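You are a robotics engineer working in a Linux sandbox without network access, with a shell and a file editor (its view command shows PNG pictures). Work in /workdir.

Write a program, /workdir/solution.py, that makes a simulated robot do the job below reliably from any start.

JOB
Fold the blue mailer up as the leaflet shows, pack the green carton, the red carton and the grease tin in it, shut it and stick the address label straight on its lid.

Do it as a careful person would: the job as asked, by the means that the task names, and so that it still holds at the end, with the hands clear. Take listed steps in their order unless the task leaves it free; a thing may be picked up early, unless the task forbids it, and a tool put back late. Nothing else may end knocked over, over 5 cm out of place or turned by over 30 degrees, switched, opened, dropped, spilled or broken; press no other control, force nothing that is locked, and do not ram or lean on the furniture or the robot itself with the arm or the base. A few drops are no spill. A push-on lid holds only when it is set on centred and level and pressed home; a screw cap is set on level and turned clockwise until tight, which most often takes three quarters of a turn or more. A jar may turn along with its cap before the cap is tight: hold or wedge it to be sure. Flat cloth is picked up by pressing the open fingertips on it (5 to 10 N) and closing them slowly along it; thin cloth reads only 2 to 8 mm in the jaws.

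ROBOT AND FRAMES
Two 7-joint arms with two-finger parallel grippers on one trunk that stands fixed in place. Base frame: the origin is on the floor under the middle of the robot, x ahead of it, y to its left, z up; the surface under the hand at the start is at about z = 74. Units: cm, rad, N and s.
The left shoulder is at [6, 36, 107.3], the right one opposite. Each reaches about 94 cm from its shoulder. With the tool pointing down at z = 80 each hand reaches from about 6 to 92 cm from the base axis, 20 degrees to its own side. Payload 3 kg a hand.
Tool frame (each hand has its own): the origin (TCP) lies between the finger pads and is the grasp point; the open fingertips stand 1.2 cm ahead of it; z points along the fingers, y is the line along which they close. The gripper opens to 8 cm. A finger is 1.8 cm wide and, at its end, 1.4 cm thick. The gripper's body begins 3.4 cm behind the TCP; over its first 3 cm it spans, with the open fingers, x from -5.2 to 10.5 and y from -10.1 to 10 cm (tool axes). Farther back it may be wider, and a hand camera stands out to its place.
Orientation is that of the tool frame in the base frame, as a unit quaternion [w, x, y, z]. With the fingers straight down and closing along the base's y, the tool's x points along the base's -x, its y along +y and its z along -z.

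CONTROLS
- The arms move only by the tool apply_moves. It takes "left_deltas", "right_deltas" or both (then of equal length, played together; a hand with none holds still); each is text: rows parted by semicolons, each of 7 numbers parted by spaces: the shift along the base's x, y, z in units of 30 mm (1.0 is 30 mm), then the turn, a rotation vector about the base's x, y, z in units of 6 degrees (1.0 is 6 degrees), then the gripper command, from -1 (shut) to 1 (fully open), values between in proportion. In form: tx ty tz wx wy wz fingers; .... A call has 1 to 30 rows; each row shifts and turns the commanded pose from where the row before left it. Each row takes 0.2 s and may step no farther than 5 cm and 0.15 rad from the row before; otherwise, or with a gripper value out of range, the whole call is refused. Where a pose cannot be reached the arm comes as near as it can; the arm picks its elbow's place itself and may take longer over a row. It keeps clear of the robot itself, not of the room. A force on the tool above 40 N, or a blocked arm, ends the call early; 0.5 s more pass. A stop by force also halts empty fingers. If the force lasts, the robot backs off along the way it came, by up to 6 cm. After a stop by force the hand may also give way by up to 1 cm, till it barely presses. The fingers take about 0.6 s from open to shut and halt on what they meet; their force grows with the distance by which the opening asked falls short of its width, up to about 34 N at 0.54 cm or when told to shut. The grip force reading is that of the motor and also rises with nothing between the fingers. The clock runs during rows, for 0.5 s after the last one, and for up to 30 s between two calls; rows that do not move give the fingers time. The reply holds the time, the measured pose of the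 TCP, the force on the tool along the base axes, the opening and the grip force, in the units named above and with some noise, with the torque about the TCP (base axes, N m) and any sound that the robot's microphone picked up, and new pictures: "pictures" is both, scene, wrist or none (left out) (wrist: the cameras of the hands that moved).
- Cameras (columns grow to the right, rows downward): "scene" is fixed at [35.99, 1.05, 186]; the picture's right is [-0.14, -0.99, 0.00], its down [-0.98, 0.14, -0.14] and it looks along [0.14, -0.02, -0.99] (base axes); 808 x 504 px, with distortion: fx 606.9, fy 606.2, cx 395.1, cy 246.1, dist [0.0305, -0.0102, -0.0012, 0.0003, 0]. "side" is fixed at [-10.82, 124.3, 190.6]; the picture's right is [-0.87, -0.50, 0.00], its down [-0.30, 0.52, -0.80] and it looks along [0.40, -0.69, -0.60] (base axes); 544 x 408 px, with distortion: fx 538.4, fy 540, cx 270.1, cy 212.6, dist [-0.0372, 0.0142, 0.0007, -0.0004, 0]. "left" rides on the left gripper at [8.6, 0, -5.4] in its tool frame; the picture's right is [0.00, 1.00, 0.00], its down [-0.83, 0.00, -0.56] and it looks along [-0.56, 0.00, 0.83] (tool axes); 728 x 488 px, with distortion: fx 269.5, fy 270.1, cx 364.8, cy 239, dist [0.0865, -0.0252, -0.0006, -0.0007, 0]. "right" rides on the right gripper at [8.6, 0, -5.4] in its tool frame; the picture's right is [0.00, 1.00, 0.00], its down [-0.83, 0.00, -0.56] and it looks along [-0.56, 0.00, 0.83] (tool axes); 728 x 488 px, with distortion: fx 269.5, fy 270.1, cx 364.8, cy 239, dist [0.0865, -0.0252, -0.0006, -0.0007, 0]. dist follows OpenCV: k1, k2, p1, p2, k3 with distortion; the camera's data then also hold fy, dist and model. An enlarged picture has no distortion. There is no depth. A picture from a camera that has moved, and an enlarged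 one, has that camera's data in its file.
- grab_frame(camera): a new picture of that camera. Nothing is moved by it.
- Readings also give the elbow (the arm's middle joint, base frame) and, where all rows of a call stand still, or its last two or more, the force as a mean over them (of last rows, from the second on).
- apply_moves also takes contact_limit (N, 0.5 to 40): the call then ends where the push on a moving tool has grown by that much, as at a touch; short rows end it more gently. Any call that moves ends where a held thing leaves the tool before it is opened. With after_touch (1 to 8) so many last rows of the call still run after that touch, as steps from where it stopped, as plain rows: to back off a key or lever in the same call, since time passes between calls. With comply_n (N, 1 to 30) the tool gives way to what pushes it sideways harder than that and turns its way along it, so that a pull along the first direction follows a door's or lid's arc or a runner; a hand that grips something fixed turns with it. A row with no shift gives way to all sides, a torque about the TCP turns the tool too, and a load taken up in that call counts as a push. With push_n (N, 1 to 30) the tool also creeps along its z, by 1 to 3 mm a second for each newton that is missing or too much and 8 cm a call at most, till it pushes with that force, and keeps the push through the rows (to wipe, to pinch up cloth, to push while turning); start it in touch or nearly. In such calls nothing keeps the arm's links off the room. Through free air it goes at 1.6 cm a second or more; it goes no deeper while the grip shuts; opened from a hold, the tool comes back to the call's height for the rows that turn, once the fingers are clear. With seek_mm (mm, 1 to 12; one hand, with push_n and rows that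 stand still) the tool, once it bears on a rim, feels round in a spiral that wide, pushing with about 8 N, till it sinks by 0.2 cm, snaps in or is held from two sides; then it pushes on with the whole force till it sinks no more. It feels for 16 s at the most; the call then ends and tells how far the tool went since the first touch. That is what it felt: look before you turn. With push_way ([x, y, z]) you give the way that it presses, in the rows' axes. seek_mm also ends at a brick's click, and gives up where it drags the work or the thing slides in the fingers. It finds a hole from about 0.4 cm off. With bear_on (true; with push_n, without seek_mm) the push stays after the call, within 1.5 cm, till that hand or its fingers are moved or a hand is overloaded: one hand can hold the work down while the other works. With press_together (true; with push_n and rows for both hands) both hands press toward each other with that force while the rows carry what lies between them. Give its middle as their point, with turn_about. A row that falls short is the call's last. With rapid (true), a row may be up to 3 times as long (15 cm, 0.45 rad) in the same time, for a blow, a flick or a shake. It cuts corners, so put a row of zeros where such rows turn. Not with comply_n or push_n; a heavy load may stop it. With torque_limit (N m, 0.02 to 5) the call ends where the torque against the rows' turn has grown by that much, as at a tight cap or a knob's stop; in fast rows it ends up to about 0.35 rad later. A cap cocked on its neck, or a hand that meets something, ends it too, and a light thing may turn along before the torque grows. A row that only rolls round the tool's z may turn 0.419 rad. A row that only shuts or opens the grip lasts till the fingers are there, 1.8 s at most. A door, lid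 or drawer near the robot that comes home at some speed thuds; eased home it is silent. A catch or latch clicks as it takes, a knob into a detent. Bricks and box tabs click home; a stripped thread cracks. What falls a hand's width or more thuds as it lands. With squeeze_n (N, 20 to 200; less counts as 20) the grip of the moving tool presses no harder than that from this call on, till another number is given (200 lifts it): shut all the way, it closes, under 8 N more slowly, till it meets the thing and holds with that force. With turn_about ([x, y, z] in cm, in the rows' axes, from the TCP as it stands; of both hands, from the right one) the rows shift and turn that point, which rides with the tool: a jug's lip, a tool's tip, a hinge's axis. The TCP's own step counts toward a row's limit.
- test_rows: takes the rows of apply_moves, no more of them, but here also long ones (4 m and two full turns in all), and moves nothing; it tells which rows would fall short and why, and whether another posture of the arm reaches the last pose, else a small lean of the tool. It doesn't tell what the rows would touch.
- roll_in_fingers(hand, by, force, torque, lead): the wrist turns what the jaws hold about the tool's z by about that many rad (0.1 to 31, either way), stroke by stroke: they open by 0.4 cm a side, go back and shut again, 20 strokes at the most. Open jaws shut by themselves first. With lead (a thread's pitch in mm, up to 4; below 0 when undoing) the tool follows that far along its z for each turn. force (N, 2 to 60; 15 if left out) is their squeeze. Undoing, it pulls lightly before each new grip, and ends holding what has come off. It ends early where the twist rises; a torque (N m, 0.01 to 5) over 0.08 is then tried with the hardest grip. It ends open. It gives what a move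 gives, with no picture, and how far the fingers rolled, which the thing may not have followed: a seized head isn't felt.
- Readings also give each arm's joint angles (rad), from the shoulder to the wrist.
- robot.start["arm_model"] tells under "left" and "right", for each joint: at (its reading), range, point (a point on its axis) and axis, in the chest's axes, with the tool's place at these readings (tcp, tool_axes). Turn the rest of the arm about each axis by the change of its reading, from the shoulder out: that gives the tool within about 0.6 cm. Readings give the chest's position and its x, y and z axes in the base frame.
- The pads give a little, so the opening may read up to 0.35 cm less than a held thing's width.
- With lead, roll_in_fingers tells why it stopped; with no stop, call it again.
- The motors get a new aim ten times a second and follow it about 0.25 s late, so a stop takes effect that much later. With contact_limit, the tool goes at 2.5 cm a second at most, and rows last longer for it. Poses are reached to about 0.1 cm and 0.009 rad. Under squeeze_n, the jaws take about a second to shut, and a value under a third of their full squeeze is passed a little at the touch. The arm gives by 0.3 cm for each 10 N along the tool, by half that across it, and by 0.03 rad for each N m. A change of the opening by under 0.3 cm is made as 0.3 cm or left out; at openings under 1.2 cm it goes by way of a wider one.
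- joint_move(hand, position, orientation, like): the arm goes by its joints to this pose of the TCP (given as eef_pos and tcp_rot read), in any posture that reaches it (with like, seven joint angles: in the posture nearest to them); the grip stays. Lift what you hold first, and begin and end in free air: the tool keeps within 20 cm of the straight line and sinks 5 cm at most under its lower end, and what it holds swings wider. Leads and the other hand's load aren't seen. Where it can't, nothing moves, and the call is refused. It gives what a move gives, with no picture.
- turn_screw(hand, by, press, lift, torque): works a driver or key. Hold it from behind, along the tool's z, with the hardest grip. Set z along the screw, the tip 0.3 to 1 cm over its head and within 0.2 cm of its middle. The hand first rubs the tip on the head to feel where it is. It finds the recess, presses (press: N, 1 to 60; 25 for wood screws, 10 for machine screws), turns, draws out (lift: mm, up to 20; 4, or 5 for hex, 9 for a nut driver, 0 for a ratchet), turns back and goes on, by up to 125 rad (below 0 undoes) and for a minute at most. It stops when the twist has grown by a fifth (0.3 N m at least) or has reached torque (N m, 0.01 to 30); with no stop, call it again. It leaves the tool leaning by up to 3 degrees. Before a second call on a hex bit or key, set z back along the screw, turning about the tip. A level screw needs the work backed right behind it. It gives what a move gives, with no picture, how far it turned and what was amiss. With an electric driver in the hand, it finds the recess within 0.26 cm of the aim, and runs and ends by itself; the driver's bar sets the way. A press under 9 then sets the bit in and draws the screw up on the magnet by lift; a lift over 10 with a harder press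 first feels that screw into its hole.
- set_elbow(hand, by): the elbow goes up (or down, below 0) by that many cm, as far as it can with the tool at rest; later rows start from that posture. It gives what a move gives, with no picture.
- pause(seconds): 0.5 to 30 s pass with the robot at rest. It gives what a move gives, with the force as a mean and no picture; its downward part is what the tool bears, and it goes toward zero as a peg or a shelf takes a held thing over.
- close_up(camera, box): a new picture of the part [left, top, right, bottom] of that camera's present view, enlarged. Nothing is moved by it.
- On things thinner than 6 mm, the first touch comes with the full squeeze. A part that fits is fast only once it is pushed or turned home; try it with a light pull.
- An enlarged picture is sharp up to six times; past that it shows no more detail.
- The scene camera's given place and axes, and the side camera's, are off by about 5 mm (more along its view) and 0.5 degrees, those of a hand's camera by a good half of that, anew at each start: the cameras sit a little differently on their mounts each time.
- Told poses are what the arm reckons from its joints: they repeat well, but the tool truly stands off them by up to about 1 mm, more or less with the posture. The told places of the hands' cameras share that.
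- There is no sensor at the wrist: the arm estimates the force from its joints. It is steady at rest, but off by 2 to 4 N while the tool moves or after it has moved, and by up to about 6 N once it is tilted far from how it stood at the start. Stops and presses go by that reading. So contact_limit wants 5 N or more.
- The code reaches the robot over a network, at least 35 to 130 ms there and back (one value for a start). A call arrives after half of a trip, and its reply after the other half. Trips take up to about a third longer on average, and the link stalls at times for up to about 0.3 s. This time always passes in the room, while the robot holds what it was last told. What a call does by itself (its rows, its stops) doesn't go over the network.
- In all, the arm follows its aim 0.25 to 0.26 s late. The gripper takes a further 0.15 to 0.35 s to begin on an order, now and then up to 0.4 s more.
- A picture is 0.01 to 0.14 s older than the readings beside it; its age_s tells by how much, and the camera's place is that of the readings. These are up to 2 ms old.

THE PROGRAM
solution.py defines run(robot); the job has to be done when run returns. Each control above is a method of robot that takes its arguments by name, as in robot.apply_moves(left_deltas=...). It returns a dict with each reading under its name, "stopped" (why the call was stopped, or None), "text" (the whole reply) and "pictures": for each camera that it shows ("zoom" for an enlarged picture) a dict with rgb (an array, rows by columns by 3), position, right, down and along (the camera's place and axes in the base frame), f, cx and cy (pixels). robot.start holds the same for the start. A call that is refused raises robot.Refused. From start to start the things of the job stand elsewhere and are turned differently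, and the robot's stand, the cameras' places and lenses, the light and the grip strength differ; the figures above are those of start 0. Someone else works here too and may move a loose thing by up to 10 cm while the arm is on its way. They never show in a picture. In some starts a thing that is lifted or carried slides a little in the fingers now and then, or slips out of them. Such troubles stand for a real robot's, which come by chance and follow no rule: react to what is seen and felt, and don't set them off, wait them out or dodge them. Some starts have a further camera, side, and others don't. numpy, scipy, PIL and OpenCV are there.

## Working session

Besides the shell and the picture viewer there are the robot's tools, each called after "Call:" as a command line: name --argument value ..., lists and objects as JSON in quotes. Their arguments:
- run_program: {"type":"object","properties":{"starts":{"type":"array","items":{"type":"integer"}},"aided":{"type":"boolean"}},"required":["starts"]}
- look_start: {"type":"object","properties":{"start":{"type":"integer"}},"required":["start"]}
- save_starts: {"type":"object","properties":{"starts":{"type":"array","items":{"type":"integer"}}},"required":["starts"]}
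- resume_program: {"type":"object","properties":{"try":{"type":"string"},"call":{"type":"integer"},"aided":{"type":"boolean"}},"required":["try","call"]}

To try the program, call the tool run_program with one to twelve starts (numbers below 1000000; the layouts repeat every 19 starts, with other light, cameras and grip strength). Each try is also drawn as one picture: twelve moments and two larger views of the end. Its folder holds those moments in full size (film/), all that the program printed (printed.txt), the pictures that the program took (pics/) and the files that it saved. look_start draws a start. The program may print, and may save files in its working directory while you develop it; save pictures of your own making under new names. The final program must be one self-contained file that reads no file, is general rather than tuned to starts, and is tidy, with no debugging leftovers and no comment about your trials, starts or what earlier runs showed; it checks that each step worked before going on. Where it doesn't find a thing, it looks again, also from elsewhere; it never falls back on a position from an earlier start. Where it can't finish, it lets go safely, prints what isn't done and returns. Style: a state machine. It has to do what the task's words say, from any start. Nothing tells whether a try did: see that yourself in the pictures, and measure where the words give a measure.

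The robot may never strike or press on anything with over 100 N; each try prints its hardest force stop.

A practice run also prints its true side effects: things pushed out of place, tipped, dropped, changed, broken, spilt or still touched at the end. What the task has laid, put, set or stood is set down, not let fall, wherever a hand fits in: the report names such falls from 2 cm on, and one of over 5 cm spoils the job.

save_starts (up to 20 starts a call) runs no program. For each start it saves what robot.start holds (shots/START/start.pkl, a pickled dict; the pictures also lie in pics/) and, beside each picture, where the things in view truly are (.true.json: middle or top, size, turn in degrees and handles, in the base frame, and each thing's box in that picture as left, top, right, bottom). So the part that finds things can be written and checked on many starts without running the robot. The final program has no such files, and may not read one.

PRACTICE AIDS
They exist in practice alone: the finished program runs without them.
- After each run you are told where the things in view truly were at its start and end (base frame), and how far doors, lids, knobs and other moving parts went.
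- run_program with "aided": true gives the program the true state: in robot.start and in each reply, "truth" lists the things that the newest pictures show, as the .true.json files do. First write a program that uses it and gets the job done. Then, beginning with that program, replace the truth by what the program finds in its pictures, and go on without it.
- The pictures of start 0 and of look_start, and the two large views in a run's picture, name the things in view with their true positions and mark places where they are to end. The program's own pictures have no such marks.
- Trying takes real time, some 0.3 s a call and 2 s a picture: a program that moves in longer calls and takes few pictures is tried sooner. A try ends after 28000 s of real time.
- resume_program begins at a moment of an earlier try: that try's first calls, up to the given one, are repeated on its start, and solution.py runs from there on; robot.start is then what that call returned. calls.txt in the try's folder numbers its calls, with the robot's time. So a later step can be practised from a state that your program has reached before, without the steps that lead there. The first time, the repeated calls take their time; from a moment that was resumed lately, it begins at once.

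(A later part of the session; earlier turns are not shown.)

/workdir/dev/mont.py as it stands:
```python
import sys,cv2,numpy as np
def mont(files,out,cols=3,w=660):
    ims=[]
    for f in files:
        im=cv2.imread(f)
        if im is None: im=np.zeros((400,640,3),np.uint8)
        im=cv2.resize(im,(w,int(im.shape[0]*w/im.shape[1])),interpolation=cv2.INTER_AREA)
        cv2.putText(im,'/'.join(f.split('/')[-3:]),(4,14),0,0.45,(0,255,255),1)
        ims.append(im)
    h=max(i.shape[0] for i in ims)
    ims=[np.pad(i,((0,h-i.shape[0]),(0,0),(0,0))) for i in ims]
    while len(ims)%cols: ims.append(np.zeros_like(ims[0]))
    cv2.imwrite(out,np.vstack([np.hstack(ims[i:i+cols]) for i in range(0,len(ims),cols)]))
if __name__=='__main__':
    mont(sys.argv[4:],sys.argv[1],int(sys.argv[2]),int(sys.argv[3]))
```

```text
truly, parts that move: blue mailer right wall top turns from 90 (shut) to 0 (open) degrees: 0 at the start, -0.1 to 98.2 on the way, 92.4 at the end; blue mailer right back ear turns from 90 (shut) to 0 (open) degrees: 0 at the start, -1.2 to 143 on the way, 89.5 at the end; blue mailer right outer wall turns from 90 (shut) to 0 (open) degrees: -0 at the start, -0 to 90.4 on the way, 89.6 at the end; blue mailer right inner wall turns from 90 (shut) to 0 (open) degrees: 0 at the start, -0.1 to 107.6 on the way, 87 at the end; blue mailer right lid wing turns from 90 (shut) to 0 (open) degrees: 0 at the start, 0 to 158.3 on the way, 92.2 at the end; blue mailer right front ear turns from 90 (shut) to 0 (open) degrees: -0 at the start, -27.9 to 134 on the way, 89.5 at the end; blue mailer left inner wall turns from 90 (shut) to 0 (open) degrees: 0 at the start, 0 to 110.1 on the way, 91.5 at the end; blue mailer back wall turns from 90 (shut) to 0 (open) degrees: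 -0 at the start, -0 to 91.1 on the way, 90.9 at the end

start 166: the program ran to its end; ended at 860 s after 500 calls; force stops 0; side effects: none; picture: runs/175_start166/film.png
truly, at the start (base frame, cm): blue mailer middle [51.8, -2.1, 74.1], turned -97.0 degrees; green carton middle [53.8, 49.3, 75.6], turned -32.0 degrees; blue mailer inside top [52.2, -2.1, 74.3], turned -97.0 degrees; red carton middle [49.6, 42.7, 75.6], turned -32.0 degrees; grease tin middle [45.6, 36.3, 75.6], turned -32.0 degrees; address label middle [59.1, -28.8, 81.5], turned -100.0 degrees; order board middle [49.5, 42.6, 74.4], turned -32.0 degrees; blue mailer front wall middle [42.8, -1.0, 74.1], turned to 0.0 degrees (shut 90.0, open 0.0); blue mailer right outer wall middle [50.3, -15.3, 74.1], turned to -0.0 degrees (shut 90.0, open 0.0); blue mailer right front ear middle [41.5, -13.0, 74.1], turned to -0.0 degrees (shut 90.0, open 0.0); blue mailer left inner wall middle [54.2, 18.6, 74.1], turned to 0.0 degrees (shut 90.0, open 0.0); blue mailer right wall top middle [49.9, -19.0, 74.1], turned to 0.0 degrees (shut 90.0, open 0.0); blue mailer back wall middle [60.9, -3.1, 74.1], turned to -0.0 degrees (shut 90.0, open 0.0); blue mailer right back ear middle [59.3, -15.0, 74.1], turned to 0.0 degrees (shut 90.0, open 0.0); blue mailer left wall top middle [53.7, 14.9, 74.1], turned to 0.0 degrees (shut 90.0, open 0.0); blue mailer right inner wall middle [49.4, -22.7, 74.1], turned to 0.0 degrees (shut 90.0, open 0.0)
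truly, at the end (base frame, cm): blue mailer middle [56.9, -0.3, 74.1], turned -91.0 degrees; green carton middle [57.5, -3.2, 75.1], turned -1.0 degrees; blue mailer inside top [57.3, -0.3, 74.3], turned -91.0 degrees; red carton middle [57.6, 2.7, 75.1], turned -1.0 degrees; grease tin middle [56.7, -0.1, 76.7], turned 148.0 degrees; address label middle [57.2, -2.3, 81.0], turned -91.0 degrees; label feeder middle [63.3, -29.5, 77.7], turned -100.0 degrees; order board middle [49.5, 42.6, 74.4], turned -32.0 degrees; teal swim shirt middle [73.7, -52.9, 77.2], its own corners (two of the hem, then the upper outer ends) [[81.6, -52.4, 74.1], [74.4, -53.3, 74.1], [68.8, -43.1, 74.1], [79.2, -60.6, 74.1]], the middle of its top edge [65.3, -50.7, 74.5], 21% lying open; blue mailer right wall top middle [56.8, -9.8, 81.1], turned to 82.4 degrees (shut 90.0, open 0.0); blue mailer left wall top middle [57.0, 9.2, 81.1], turned to 82.2 degrees (shut 90.0, open 0.0); orange towel middle [69.7, 61.0, 75.9], its own corners [[66.8, 56.2, 74.3], [61.1, 64.6, 74.3], [64.7, 65.9, 78.0], [82.1, 52.6, 74.3]], 36% lying open; blue mailer right outer wall middle [56.8, -10.1, 77.6], turned to 89.6 degrees (shut 90.0, open 0.0); blue mailer left outer wall middle [57.0, 9.6, 77.6], turned to 89.6 degrees (shut 90.0, open 0.0); blue mailer right back ear middle [59.8, -9.8, 77.4], turned to 89.5 degrees (shut 90.0, open 0.0); blue mailer right inner wall middle [56.8, -9.4, 77.7], turned to 97.0 degrees (shut 90.0, open 0.0)
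truly, parts that move: blue mailer front wall turns from 90 (shut) to 0 (open) degrees: 0 at the start, 0 to 146.8 on the way, 89.4 at the end; blue mailer right outer wall turns from 90 (shut) to 0 (open) degrees: -0 at the start, -0 to 90.4 on the way, 89.6 at the end; blue mailer right front ear turns from 90 (shut) to 0 (open) degrees: -0 at the start, -27.9 to 132.2 on the way, 89.5 at the end; blue mailer left inner wall turns from 90 (shut) to 0 (open) degrees: 0 at the start, 0 to 108.4 on the way, 97.2 at the end; blue mailer right wall top turns from 90 (shut) to 0 (open) degrees: 0 at the start, 0 to 98.1 on the way, 82.4 at the end; blue mailer back wall turns from 90 (shut) to 0 (open) degrees: -0 at the start, -0 to 91.1 on the way, 90.9 at the end; blue mailer right back ear turns from 90 (shut) to 0 (open) degrees: 0 at the start, -1.2 to 146.4 on the way, 89.5 at the end; blue mailer left wall top turns from 90 (shut) to 0 (open) degrees: 0 at the start, -0.5 to 98.1 on the way, 82.2 at the end
place: the green carton has slipped out of the left hand
take_up: the grease tin has slipped out of the left hand

start 167: the program ran to its end; ended at 722 s after 395 calls; force stops 0; side effects: none; picture: runs/175_start167/film.png
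truly, at the start (base frame, cm): blue mailer middle [58.1, -2.9, 74.1], turned -80.0 degrees; green carton middle [55.6, 26.8, 75.6], turned 177.0 degrees; blue mailer inside top [58.5, -2.9, 74.3], turned -80.0 degrees; red carton middle [56.0, 34.6, 75.6], turned 177.0 degrees; grease tin middle [56.4, 42.1, 75.6], turned 177.0 degrees; address label middle [64.0, -36.2, 81.5], turned -88.0 degrees; blue mailer left inner wall middle [54.5, 17.5, 74.1], turned to 0.0 degrees (shut 90.0, open 0.0); blue mailer right front ear middle [51.4, -16.3, 74.1], turned to -0.0 degrees (shut 90.0, open 0.0); blue mailer left wall top middle [55.2, 13.9, 74.1], turned to 0.0 degrees (shut 90.0, open 0.0); blue mailer front wall middle [49.2, -4.5, 74.1], turned to 0.0 degrees (shut 90.0, open 0.0); order board middle [56.0, 34.8, 74.4], turned 177.0 degrees; blue mailer right outer wall middle [60.4, -16.0, 74.1], turned to -0.0 degrees (shut 90.0, open 0.0); blue mailer left front ear middle [47.2, 7.3, 74.1], turned to -0.0 degrees (shut 90.0, open 0.0); blue mailer left outer wall middle [55.8, 10.1, 74.1], turned to -0.0 degrees (shut 90.0, open 0.0); blue mailer right wall top middle [61.1, -19.8, 74.1], turned to 0.0 degrees (shut 90.0, open 0.0); blue mailer right inner wall middle [61.7, -23.4, 74.1], turned to 0.0 degrees (shut 90.0, open 0.0)
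truly, at the end (base frame, cm): blue mailer middle [57.2, -0.8, 74.1], turned -90.0 degrees; green carton middle [57.9, -3.8, 75.1], turned 179.0 degrees; blue mailer inside top [57.6, -0.8, 74.3], turned -90.0 degrees; red carton middle [58.0, 2.2, 75.1], turned 180.0 degrees; grease tin middle [57.2, -0.8, 76.7], turned -3.0 degrees; address label middle [57.4, -2.7, 81.0], turned -90.0 degrees; label feeder middle [68.3, -36.1, 77.7], turned -88.0 degrees; order board middle [56.0, 34.8, 74.4], turned 177.0 degrees; orange towel middle [74.7, 51.0, 75.9], its own corners [[71.8, 46.2, 74.3], [66.1, 54.6, 74.3], [69.7, 55.9, 78.0], [87.1, 42.6, 74.3]], 36% lying open; blue mailer right wall top middle [57.1, -10.3, 81.1], turned to 82.6 degrees (shut 90.0, open 0.0); blue mailer left wall top middle [57.2, 8.7, 81.1], turned to 85.5 degrees (shut 90.0, open 0.0); blue mailer right outer wall middle [57.1, -10.7, 77.6], turned to 89.6 degrees (shut 90.0, open 0.0); blue mailer right lid wing middle [57.3, -9.4, 78.3], turned to 92.4 degrees (shut 90.0, open 0.0); blue mailer right inner wall middle [57.1, -10.0, 77.7], turned to 96.7 degrees (shut 90.0, open 0.0); blue mailer right back ear middle [60.2, -10.4, 77.4], turned to 89.5 degrees (shut 90.0, open 0.0); blue mailer right front ear middle [54.0, -10.3, 77.5], turned to 89.5 degrees (shut 90.0, open 0.0)
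truly, parts that move: blue mailer left inner wall turns from 90 (shut) to 0 (open) degrees: 0 at the start, 0 to 107.3 on the way, 93.9 at the end; blue mailer right front ear turns from 90 (shut) to 0 (open) degrees: -0 at the start, -27 to 135.1 on the way, 89.5 at the end; blue mailer left wall top turns from 90 (shut) to 0 (open) degrees: 0 at the start, -0.6 to 98 on the way, 85.5 at the end; blue mailer front wall turns from 90 (shut) to 0 (open) degrees: 0 at the start, 0 to 146.2 on the way, 89.4 at the end; blue mailer right outer wall turns from 90 (shut) to 0 (open) degrees: -0 at the start, -0 to 90.4 on the way, 89.6 at the end; blue mailer left front ear turns from 90 (shut) to 0 (open) degrees: -0 at the start, -27 to 132.3 on the way, 89.5 at the end; blue mailer left outer wall turns from 90 (shut) to 0 (open) degrees: -0 at the start, -0.3 to 90.4 on the way, 89.6 at the end; blue mailer right wall top turns from 90 (shut) to 0 (open) degrees: 0 at the start, 0 to 98.1 on the way, 82.6 at the end

start 168: the program ran to its end; ended at 753 s after 403 calls; force stops 0; side effects: none; picture: runs/175_start168/film.png
truly, at the start (base frame, cm): blue mailer middle [47.3, 5.5, 74.1], turned -108.0 degrees; green carton middle [65.5, 34.0, 75.6], turned -110.0 degrees; blue mailer inside top [47.7, 5.4, 74.3], turned -108.0 degrees; red carton middle [58.2, 36.7, 75.6], turned -110.0 degrees; grease tin middle [51.1, 39.3, 75.6], turned -110.0 degrees; address label middle [53.1, -34.6, 81.5], turned -90.0 degrees; order board middle [58.0, 36.8, 74.4], turned -110.0 degrees; blue mailer right back ear middle [52.1, -8.7, 74.1], turned to 0.0 degrees (shut 90.0, open 0.0); blue mailer left inner wall middle [53.8, 25.3, 74.1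], turned to 0.0 degrees (shut 90.0, open 0.0); blue mailer right lid wing middle [61.0, -10.8, 74.1], turned to 0.0 degrees (shut 90.0, open 0.0); blue mailer right outer wall middle [43.2, -7.1, 74.1], turned to -0.0 degrees (shut 90.0, open 0.0); blue mailer right wall top middle [42.0, -10.7, 74.1], turned to 0.0 degrees (shut 90.0, open 0.0); blue mailer left wall top middle [52.6, 21.8, 74.1], turned to 0.0 degrees (shut 90.0, open 0.0); blue mailer right inner wall middle [40.8, -14.2, 74.1], turned to 0.0 degrees (shut 90.0, open 0.0); blue mailer back wall middle [56.0, 2.7, 74.1], turned to -0.0 degrees (shut 90.0, open 0.0); blue mailer left outer wall middle [51.4, 18.2, 74.1], turned to -0.0 degrees (shut 90.0, open 0.0)
truly, at the end (base frame, cm): blue mailer middle [56.0, -0.1, 74.1], turned -90.0 degrees; green carton middle [56.5, -3.0, 75.1], turned 180.0 degrees; blue mailer inside top [56.4, -0.1, 74.3], turned -90.0 degrees; red carton middle [56.8, 2.9, 75.1], turned -180.0 degrees; grease tin middle [55.8, 0.0, 76.7], turned 69.0 degrees; address label middle [56.2, -2.0, 81.0], turned -90.0 degrees; label feeder middle [57.4, -34.6, 77.7], turned -90.0 degrees; order board middle [58.0, 36.8, 74.4], turned -110.0 degrees; orange towel middle [69.8, 56.0, 75.9], its own corners [[66.8, 51.2, 74.3], [61.2, 59.6, 74.3], [64.7, 60.9, 78.0], [82.1, 47.5, 74.3]], 36% lying open; blue mailer right wall top middle [56.0, -9.6, 81.1], turned to 83.2 degrees (shut 90.0, open 0.0); blue mailer left wall top middle [56.0, 9.4, 81.1], turned to 81.9 degrees (shut 90.0, open 0.0); teal swim shirt middle [73.7, -57.9, 77.2], its own corners (two of the hem, then the upper outer ends) [[81.6, -57.5, 74.1], [74.4, -58.3, 74.1], [68.8, -48.1, 74.1], [79.2,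 -65.6, 74.1]], the middle of its top edge [65.3, -55.7, 74.5], 21% lying open; blue mailer right outer wall middle [56.0, -9.9, 77.6], turned to 89.6 degrees (shut 90.0, open 0.0); blue mailer left outer wall middle [56.0, 9.8, 77.6], turned to 89.7 degrees (shut 90.0, open 0.0); blue mailer right back ear middle [59.0, -9.6, 77.4], turned to 89.5 degrees (shut 90.0, open 0.0); blue mailer right inner wall middle [56.0, -9.2, 77.7], turned to 96.2 degrees (shut 90.0, open 0.0)
truly, parts that move: blue mailer right back ear turns from 90 (shut) to 0 (open) degrees: 0 at the start, -1.2 to 145.1 on the way, 89.5 at the end; blue mailer left inner wall turns from 90 (shut) to 0 (open) degrees: 0 at the start, 0 to 109.5 on the way, 97.5 at the end; blue mailer right lid wing turns from 90 (shut) to 0 (open) degrees: 0 at the start, 0 to 158.3 on the way, 93.3 at the end; blue mailer right outer wall turns from 90 (shut) to 0 (open) degrees: -0 at the start, -0 to 90.4 on the way, 89.6 at the end; blue mailer right wall top turns from 90 (shut) to 0 (open) degrees: 0 at the start, 0 to 97.5 on the way, 83.2 at the end; blue mailer left wall top turns from 90 (shut) to 0 (open) degrees: 0 at the start, -0.5 to 97.8 on the way, 81.9 at the end; blue mailer right inner wall turns from 90 (shut) to 0 (open) degrees: 0 at the start, -0.1 to 104 on the way, 96.2 at the end; blue mailer back wall turns from 90 (shut) to 0 (open) degrees: -0 at the start, -0 to 91.1 on the way, 90.9 at the end
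```

```bash
cd /workdir; ls runs/175_start157/film; python3 -c "
from PIL import Image; print(Image.open('runs/175_start157/film.png').size)
import glob
for f in sorted(glob.glob('runs/175_start157/film/*')): 
    if f.endswith('png'): print(f, Image.open(f).size)
"; cat runs/175_start*/printed.txt; cmp solution.py dev/final9.py && echo same
```

```text
00_0s.png
01_27s.png
02_69s.png
03_106s.png
04_146s.png
05_199s.png
06_254s.png
07_320s.png
08_401s.png
09_525s.png
10_652s.png
11_769s.png
(1280, 1000)
runs/175_start157/film/00_0s.png (640, 400)
runs/175_start157/film/01_27s.png (640, 400)
runs/175_start157/film/02_69s.png (640, 400)
runs/175_start157/film/03_106s.png (640, 400)
runs/175_start157/film/04_146s.png (640, 400)
runs/175_start157/film/05_199s.png (640, 400)
runs/175_start157/film/06_254s.png (640, 400)
runs/175_start157/film/07_320s.png (640, 400)
runs/175_start157/film/08_401s.png (640, 400)
runs/175_start157/film/09_525s.png (640, 400)
runs/175_start157/film/10_652s.png (640, 400)
runs/175_start157/film/11_769s.png (640, 400)
place: the green carton has slipped out of the left hand
take_up: the grease tin has slipped out of the left hand
same
```

View /workdir/runs/175_start166/film.png

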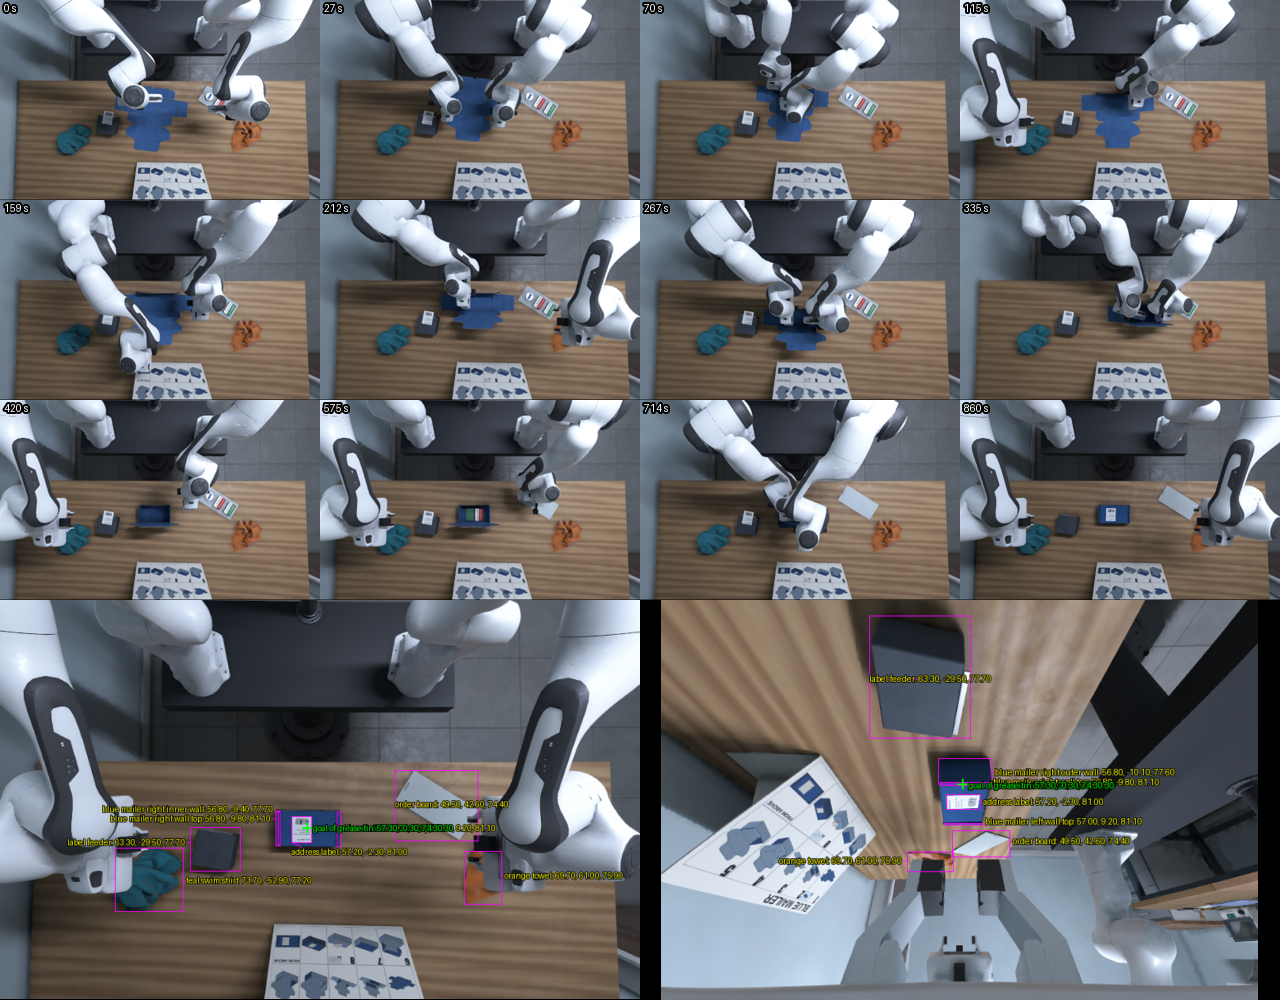

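```bash
cd /workdir; fs=""; for s in $(seq 157 168); do fs="$fs $(ls runs/175_start$s/pics/*_zoom.png | tail -1)"; done; python3 dev/mont.py v/m1.png 4 400 $fs; echo $fs
```

```text
runs/175_start157/pics/457_zoom.png runs/175_start158/pics/440_zoom.png runs/175_start159/pics/451_zoom.png runs/175_start160/pics/450_zoom.png runs/175_start161/pics/459_zoom.png runs/175_start162/pics/452_zoom.png runs/175_start163/pics/450_zoom.png runs/175_start164/pics/428_zoom.png runs/175_start165/pics/444_zoom.png runs/175_start166/pics/544_zoom.png runs/175_start167/pics/436_zoom.png runs/175_start168/pics/444_zoom.png
```

View /workdir/v/m1.png

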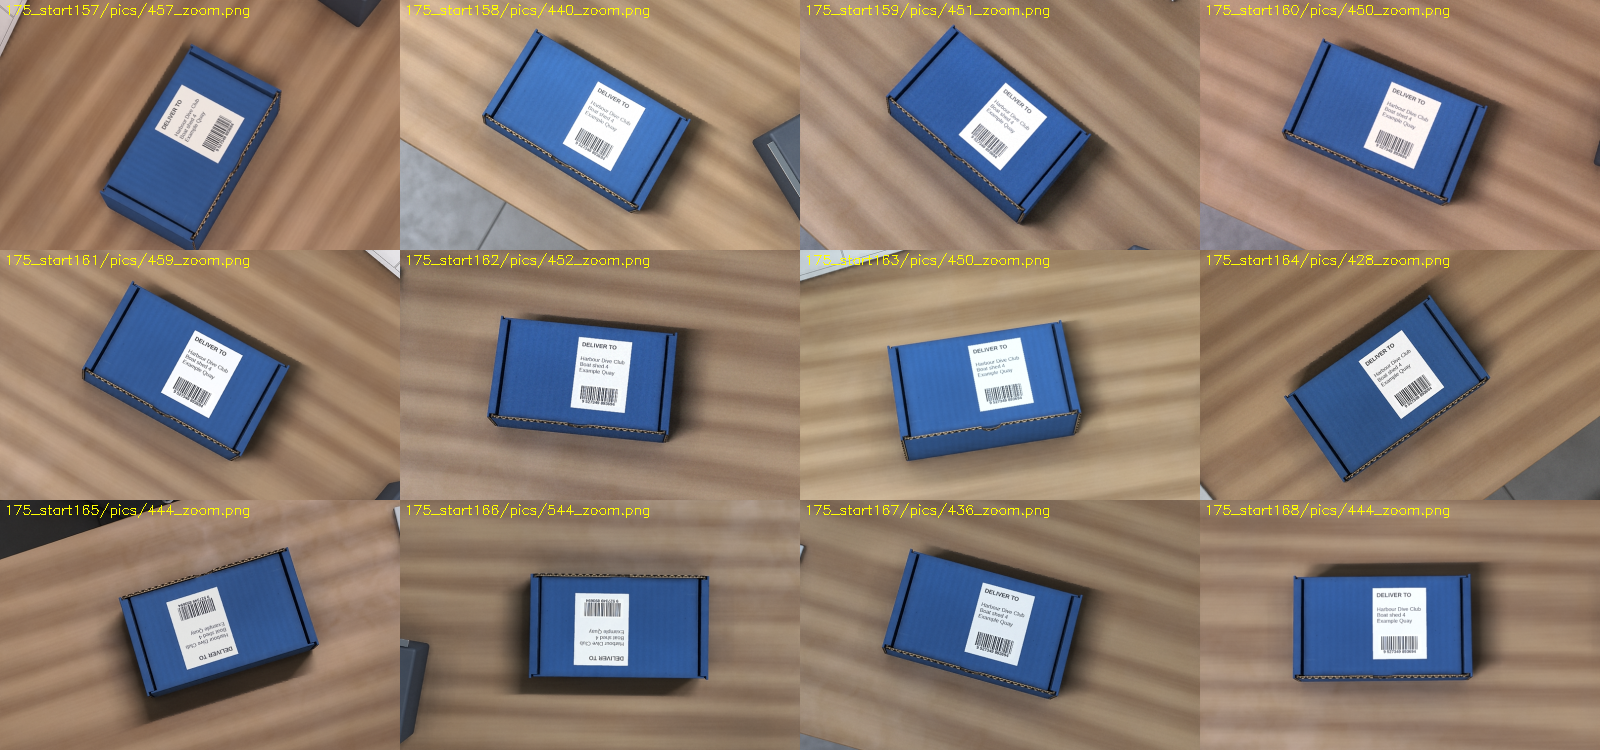

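```bash
cd /workdir; cat dev/f/00_head.py dev/f/10_arms.py; grep -n -i "start [0-9]\|trial\|run [0-9]\|TODO\|debug\|truth" solution.py
```

```text
"""Folds a roll-end mailer, packs two cartons and a tin in it, shuts it and labels its lid.

Lengths are in cm and angles in degrees. The mailer's own frame has its origin on the table under
the middle of the floor panel, u along the floor's long side, v toward the lid and z up.
"""
import re
from collections import Counter, namedtuple
from contextlib import suppress
from functools import cached_property

import cv2
import numpy as np
from scipy.spatial.transform import Rotation

TABLE = 74.0
HANDS = ('left', 'right')


class Trouble(Exception):
    """A step did not go as planned."""


class Blocked(Trouble):
    """A hand has run into something."""


class OutOfReach(Trouble):
    """An arm cannot follow its path."""


# ---------------------------------------------------------------- geometry

def vec(*values):
    return np.array(values, float)


def sin(angle):
    return np.sin(np.radians(angle))


def cos(angle):
    return np.cos(np.radians(angle))


def wrap(angle, low=-180.0, span=360.0):
    return (angle - low) % span + low


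def rot(vector):
    """The rotation matrix of a rotation vector in degrees."""
    return cv2.Rodrigues(np.radians(vec(*vector)))[0]


def rotvec(R):
    return np.degrees(Rotation.from_matrix(R).as_rotvec())


def rot_x(angle):
    return rot((angle, 0, 0))


def rot_y(angle):
    return rot((0, angle, 0))


def rot_z(angle):
    return rot((0, 0, angle))


def rise(height):
    return vec(0, 0, height)


TIP = 1.28          # how far the fingertips stand ahead of the TCP
FINGER = 1.45       # a finger's thickness


class Pose(namedtuple('Pose', 'p R jaws rows', defaults=(1,))):
    """A waypoint: the TCP's place and axes, the opening, and the least number of rows to get there."""

    def shifted(self, du=0.0, dv=0.0, dz=0.0, **changes):
        return self._replace(p=self.p + vec(du, dv, dz), **changes)

    def turned(self, Q, about):
        return self._replace(p=vec(*about) + Q @ (self.p - about), R=Q @ self.R)

    def using(self, jaws, rows=1):
        return self._replace(jaws=jaws, rows=rows)


def tool(azimuth, lean=0.0, roll=0.0):
    """Fingers down, with the hand camera toward the azimuth (0 is +u, 90 is +v).

    The hand leans toward its camera by lean, and toward the azimuth plus 90 by roll.
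    """
    return rot_z(azimuth) @ rot_x(-roll) @ rot_y(lean) @ np.diag([1.0, -1.0, -1.0])


def leaning(azimuth, outward, forward):
    """Like tool, but leaning toward +u and toward -v."""
    return rot((forward, outward, 0)) @ tool(azimuth)


def tips_at(point, R, jaws, rows=1, corner=(0, 0, TIP)):
    """The pose that puts this corner of the fingers (tool axes) at the point."""
    return Pose(vec(*point) - R @ corner, R, jaws, rows)


class Frame:
    """The frame of a thing on the table.

    With side -1 it is mirrored in u and the hands swap parts, so one routine serves both ends of
    the mailer: the hand named work is on the side of +u, the hand named aid on the other.
    """

    def __init__(self, x, y, yaw, side=1):
        self.x, self.y, self.yaw, self.side = x, y, yaw, side
        self.origin = vec(x, y, TABLE)
        self.R = rot_z(yaw) @ np.diag([side, 1, 1])
        self.aid, self.work = HANDS[::side]

    def facing(self, side):
        return Frame(self.x, self.y, self.yaw, side)

    def to_base(self, points):
        return self.origin + np.asarray(points, float) @ self.R.T

    def from_base(self, points):
        return (np.asarray(points, float) - self.origin) @ self.R

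    def place(self, pose):
        return pose._replace(p=self.to_base(pose.p), R=self.R @ pose.R @ np.diag([1, self.side, 1]))

    def take(self, pose):
        """The reverse of place."""
        return pose._replace(p=self.from_base(pose.p), R=self.R.T @ pose.R @ np.diag([1, self.side, 1]))

    def offset_from(self, other, radius=10.0):
        """About how far a point at that radius has gone between the two frames."""
        turn = np.radians(abs(wrap(self.yaw - other.yaw)))
        return np.hypot(self.x - other.x, self.y - other.y) + radius * turn


# ---------------------------------------------------------------- the arms

DOWN = tool(180)
PARK = {'left': Pose(vec(58, 38, 108), tool(90, 22), None),
        'right': Pose(vec(58, -38, 108), tool(-90, 22), None)}
PARK_JOINTS = (-0.1, -0.05, -0.05, 2.12, 0.4, 1.17, -1.9)
WRIST_OUT = (-0.5, 0.25, 0.8, 2.35, -0.3, 0.4, -1.0)        # keeps the left forearm out of the lid's swing
MID_YAW = {'left': -75.0, 'right': 75.0}        # the middle of each wrist's range
FAST = dict(step=4.5, turn=8.0)


def split_turn(R, hand):
    """An orientation as a lean (two numbers) and a yaw inside the wrist's range."""
    axis = np.cross(rise(-1), R[:, 2])
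    size = np.linalg.norm(axis)
    lean = axis / max(size, 1e-9) * np.degrees(np.arctan2(size, -R[2, 2]))
    Q = rot(-lean) @ R @ DOWN.T
    return vec(lean[0], lean[1], wrap(np.degrees(np.arctan2(Q[1, 0], Q[0, 0])), MID_YAW[hand] - 180))


def join_turn(parts):
    return rot((parts[0], parts[1], 0)) @ rot_z(parts[2]) @ DOWN


Hold = namedtuple('Hold', 'name least')         # what a hand holds, and the opening below which it is gone


class Arms:
    """Plays paths of waypoints (base frame), keeps the newest readings and watches what the hands hold."""

    def __init__(self, robot):
        self.robot = robot
        self.now = dict(robot.start)
        self.aim = {hand: self.pose(hand) for hand in HANDS}
        self.held = {}
        self.clicks = 0

    def call(self, control, **args):
        try:
            reply = getattr(self.robot, control)(**args)
        except self.robot.Refused as refusal:
            raise Trouble(f'{control} was refused: {refusal}') from None
        self.now.update(reply)
        self.clicks += sum(line.count('click') for line in re.findall(r'heard:.*', reply['text']))
        for hand, hold in list(self.held.items()):
            if self.is_empty(hand, hold.least):
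                del self.held[hand]
                raise Trouble(f'the {hold.name} has slipped out of the {hand} hand')
        return reply

    def is_empty(self, hand, least):
        """Whether the jaws read less than that, and still do so once the hand has come to rest."""
        if self.opening(hand) < least:
            self.now.update(self.robot.pause(seconds=0.5))
        return self.opening(hand) < least

    def confirm_hold(self, hand, name, least, most):
        """Checks by the opening that the jaws have shut on the thing; it is watched till they open."""
        if self.is_empty(hand, least) or self.opening(hand) > most:
            raise Trouble(f'the {name} is not in the {hand} hand')
        self.held[hand] = Hold(name, least)

    def pose(self, hand):
        w, x, y, z = self.now[hand + '_tcp_rot']
        return Pose(vec(*self.now[hand + '_eef_pos']), Rotation.from_quat([x, y, z, w]).as_matrix(),
                    self.opening(hand))

    def tips(self, hand):
        pose = self.pose(hand)
        return pose.p + pose.R[:, 2] * TIP

    def opening(self, hand):
        return self.now[hand + '_opening']

    def force(self, hand):
        return vec(*self.now[hand + '_force'])

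    def wait(self, seconds):
        self.call('pause', seconds=seconds)

    def move(self, paths, step=3.0, turn=6.9):
        """Plays the hands' paths together, waypoint by waypoint; raises Trouble if they are held up."""
        hitches = 0
        while any(paths.values()):
            rows = self.interpolate(paths, step, turn)
            reply = self.play({hand: poses[:30] for hand, poses in rows.items()})
            stop, done = reply['stopped'] or '', 30
            short = re.search(r'\(row (\d+): [^;]*; short by ([\d.]+) cm', reply['text'])
            slid = re.search(r'row (\d+).*left the tool', stop)
            if stop or short or not all(self.on_aim(hand) for hand in rows):
                hitches += 1
                self.settle(rows)
                if slid:                                        # only a flap slid off a finger
                    done = int(slid.group(1))
                elif short and not stop and float(short.group(2)) < 3:      # skirt what is out of reach
                    done = int(short.group(1))
                elif stop:
                    raise Blocked(stop)
                elif short:
                    raise OutOfReach('a hand cannot reach its aim')
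                else:
                    done = min(30, max(map(len, rows.values())) - 1)
                if hitches > 8:
                    raise OutOfReach('a hand does not get to its aim')
            paths = {hand: poses[done:] for hand, poses in rows.items()}

    def touch_down(self, hand, pose, step=0.15, limit=7.0):
        """Goes straight toward the pose till the hand, or what it holds, bears on something; gives what is left."""
        rows = self.interpolate({hand: [pose]}, step, 3.0)
        if self.play({hand: rows[hand][:30]}, contact_limit=limit)['stopped']:
            self.settle([hand])
        return np.linalg.norm(self.aim[hand].p - pose.p)

    def wipe(self, hand, shift, force):
        """Draws the fingertips along by the shift while they press with that force."""
        self.play(self.interpolate({hand: [self.aim[hand].shifted(*shift)]}, 0.15, 3.0), push_n=force)
        self.settle([hand])

    def play(self, rows, **limits):
        return self.call('apply_moves', **limits, **{
            hand + '_deltas': ';'.join(self.row(hand, pose) for pose in poses) for hand, poses in rows.items()})

    def settle(self, hands):
        """After a stop the robot goes on from where the hands are."""
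        for hand in hands:
            self.aim[hand] = self.pose(hand)._replace(jaws=self.aim[hand].jaws)

    def on_aim(self, hand):
        miss = np.linalg.norm(self.pose(hand).p - self.aim[hand].p)
        return miss < 0.45 + 0.035 * np.linalg.norm(self.force(hand))

    def interpolate(self, paths, step, turn):
        rows = {hand: [self.aim[hand]] for hand in paths}
        for index in range(max(map(len, paths.values()))):
            legs, count = {}, 1
            for hand, path in paths.items():
                start, goal = rows[hand][-1], path[min(index, len(path) - 1)]
                first = split_turn(start.R, hand)
                change = split_turn(goal.R, hand) - first
                swing = 20 * max(np.linalg.norm(rotvec(join_turn(first + change * (t + 0.05))
                                                       @ join_turn(first + change * t).T))
                                 for t in (0, 0.5, 0.95))
                count = max(count, np.linalg.norm(goal.p - start.p) / step, swing / turn,
                            goal.rows if index < len(path) else 1)
                legs[hand] = start, goal, first, change
            count = int(np.ceil(count - 0.01))
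            for hand, (start, goal, first, change) in legs.items():
                jaws = start.jaws if goal.jaws is None else goal.jaws
                rows[hand] += [Pose(start.p + (goal.p - start.p) * t, join_turn(first + change * t), jaws)
                               for t in np.arange(1, count + 1) / count]
        return {hand: poses[1:] for hand, poses in rows.items()}

    def row(self, hand, pose):
        last = self.aim[hand]
        if pose.jaws > last.jaws + 0.1:
            self.held.pop(hand, None)
        shift, turn = np.round(pose.p - last.p, 2), np.round(rotvec(pose.R @ last.R.T), 2)
        self.aim[hand] = Pose(last.p + shift, rot(turn) @ last.R, pose.jaws)
        fingers = np.clip(pose.jaws / 4 - 1, -1, 1)
        return ' '.join(f'{number:.5f}' for number in (*shift / 3, *turn / 6, fingers))

    def park(self):
        """Takes the hands up beside the work, their cameras on it and their elbows high."""
        with suppress(OutOfReach):
            self.move({hand: [PARK[hand]] for hand in HANDS}, **FAST)
        for hand in HANDS:
            if np.abs(vec(*self.now[hand + '_joint angles']) - PARK_JOINTS)[[1, 3, 4, 6]].max() > 0.07:
                self.take_posture(hand, PARK[hand], PARK_JOINTS)

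    def take_posture(self, hand, pose, joints):
        """Goes to the pose in the posture nearest to those joint angles."""
        x, y, z, w = Rotation.from_matrix(pose.R).as_quat()
        self.call('joint_move', hand=hand, position=pose.p.tolist(), orientation=[w, x, y, z], like=list(joints))
        self.settle([hand])


933:        trials = [folds] + [dict(folds, **dict.fromkeys(names, angle)) for angle in np.arange(0.0, 101, 10)]
934:        folds = max(trials, key=lambda trial: cover(MAILER, mailer_placing(frame, trial), views))
```

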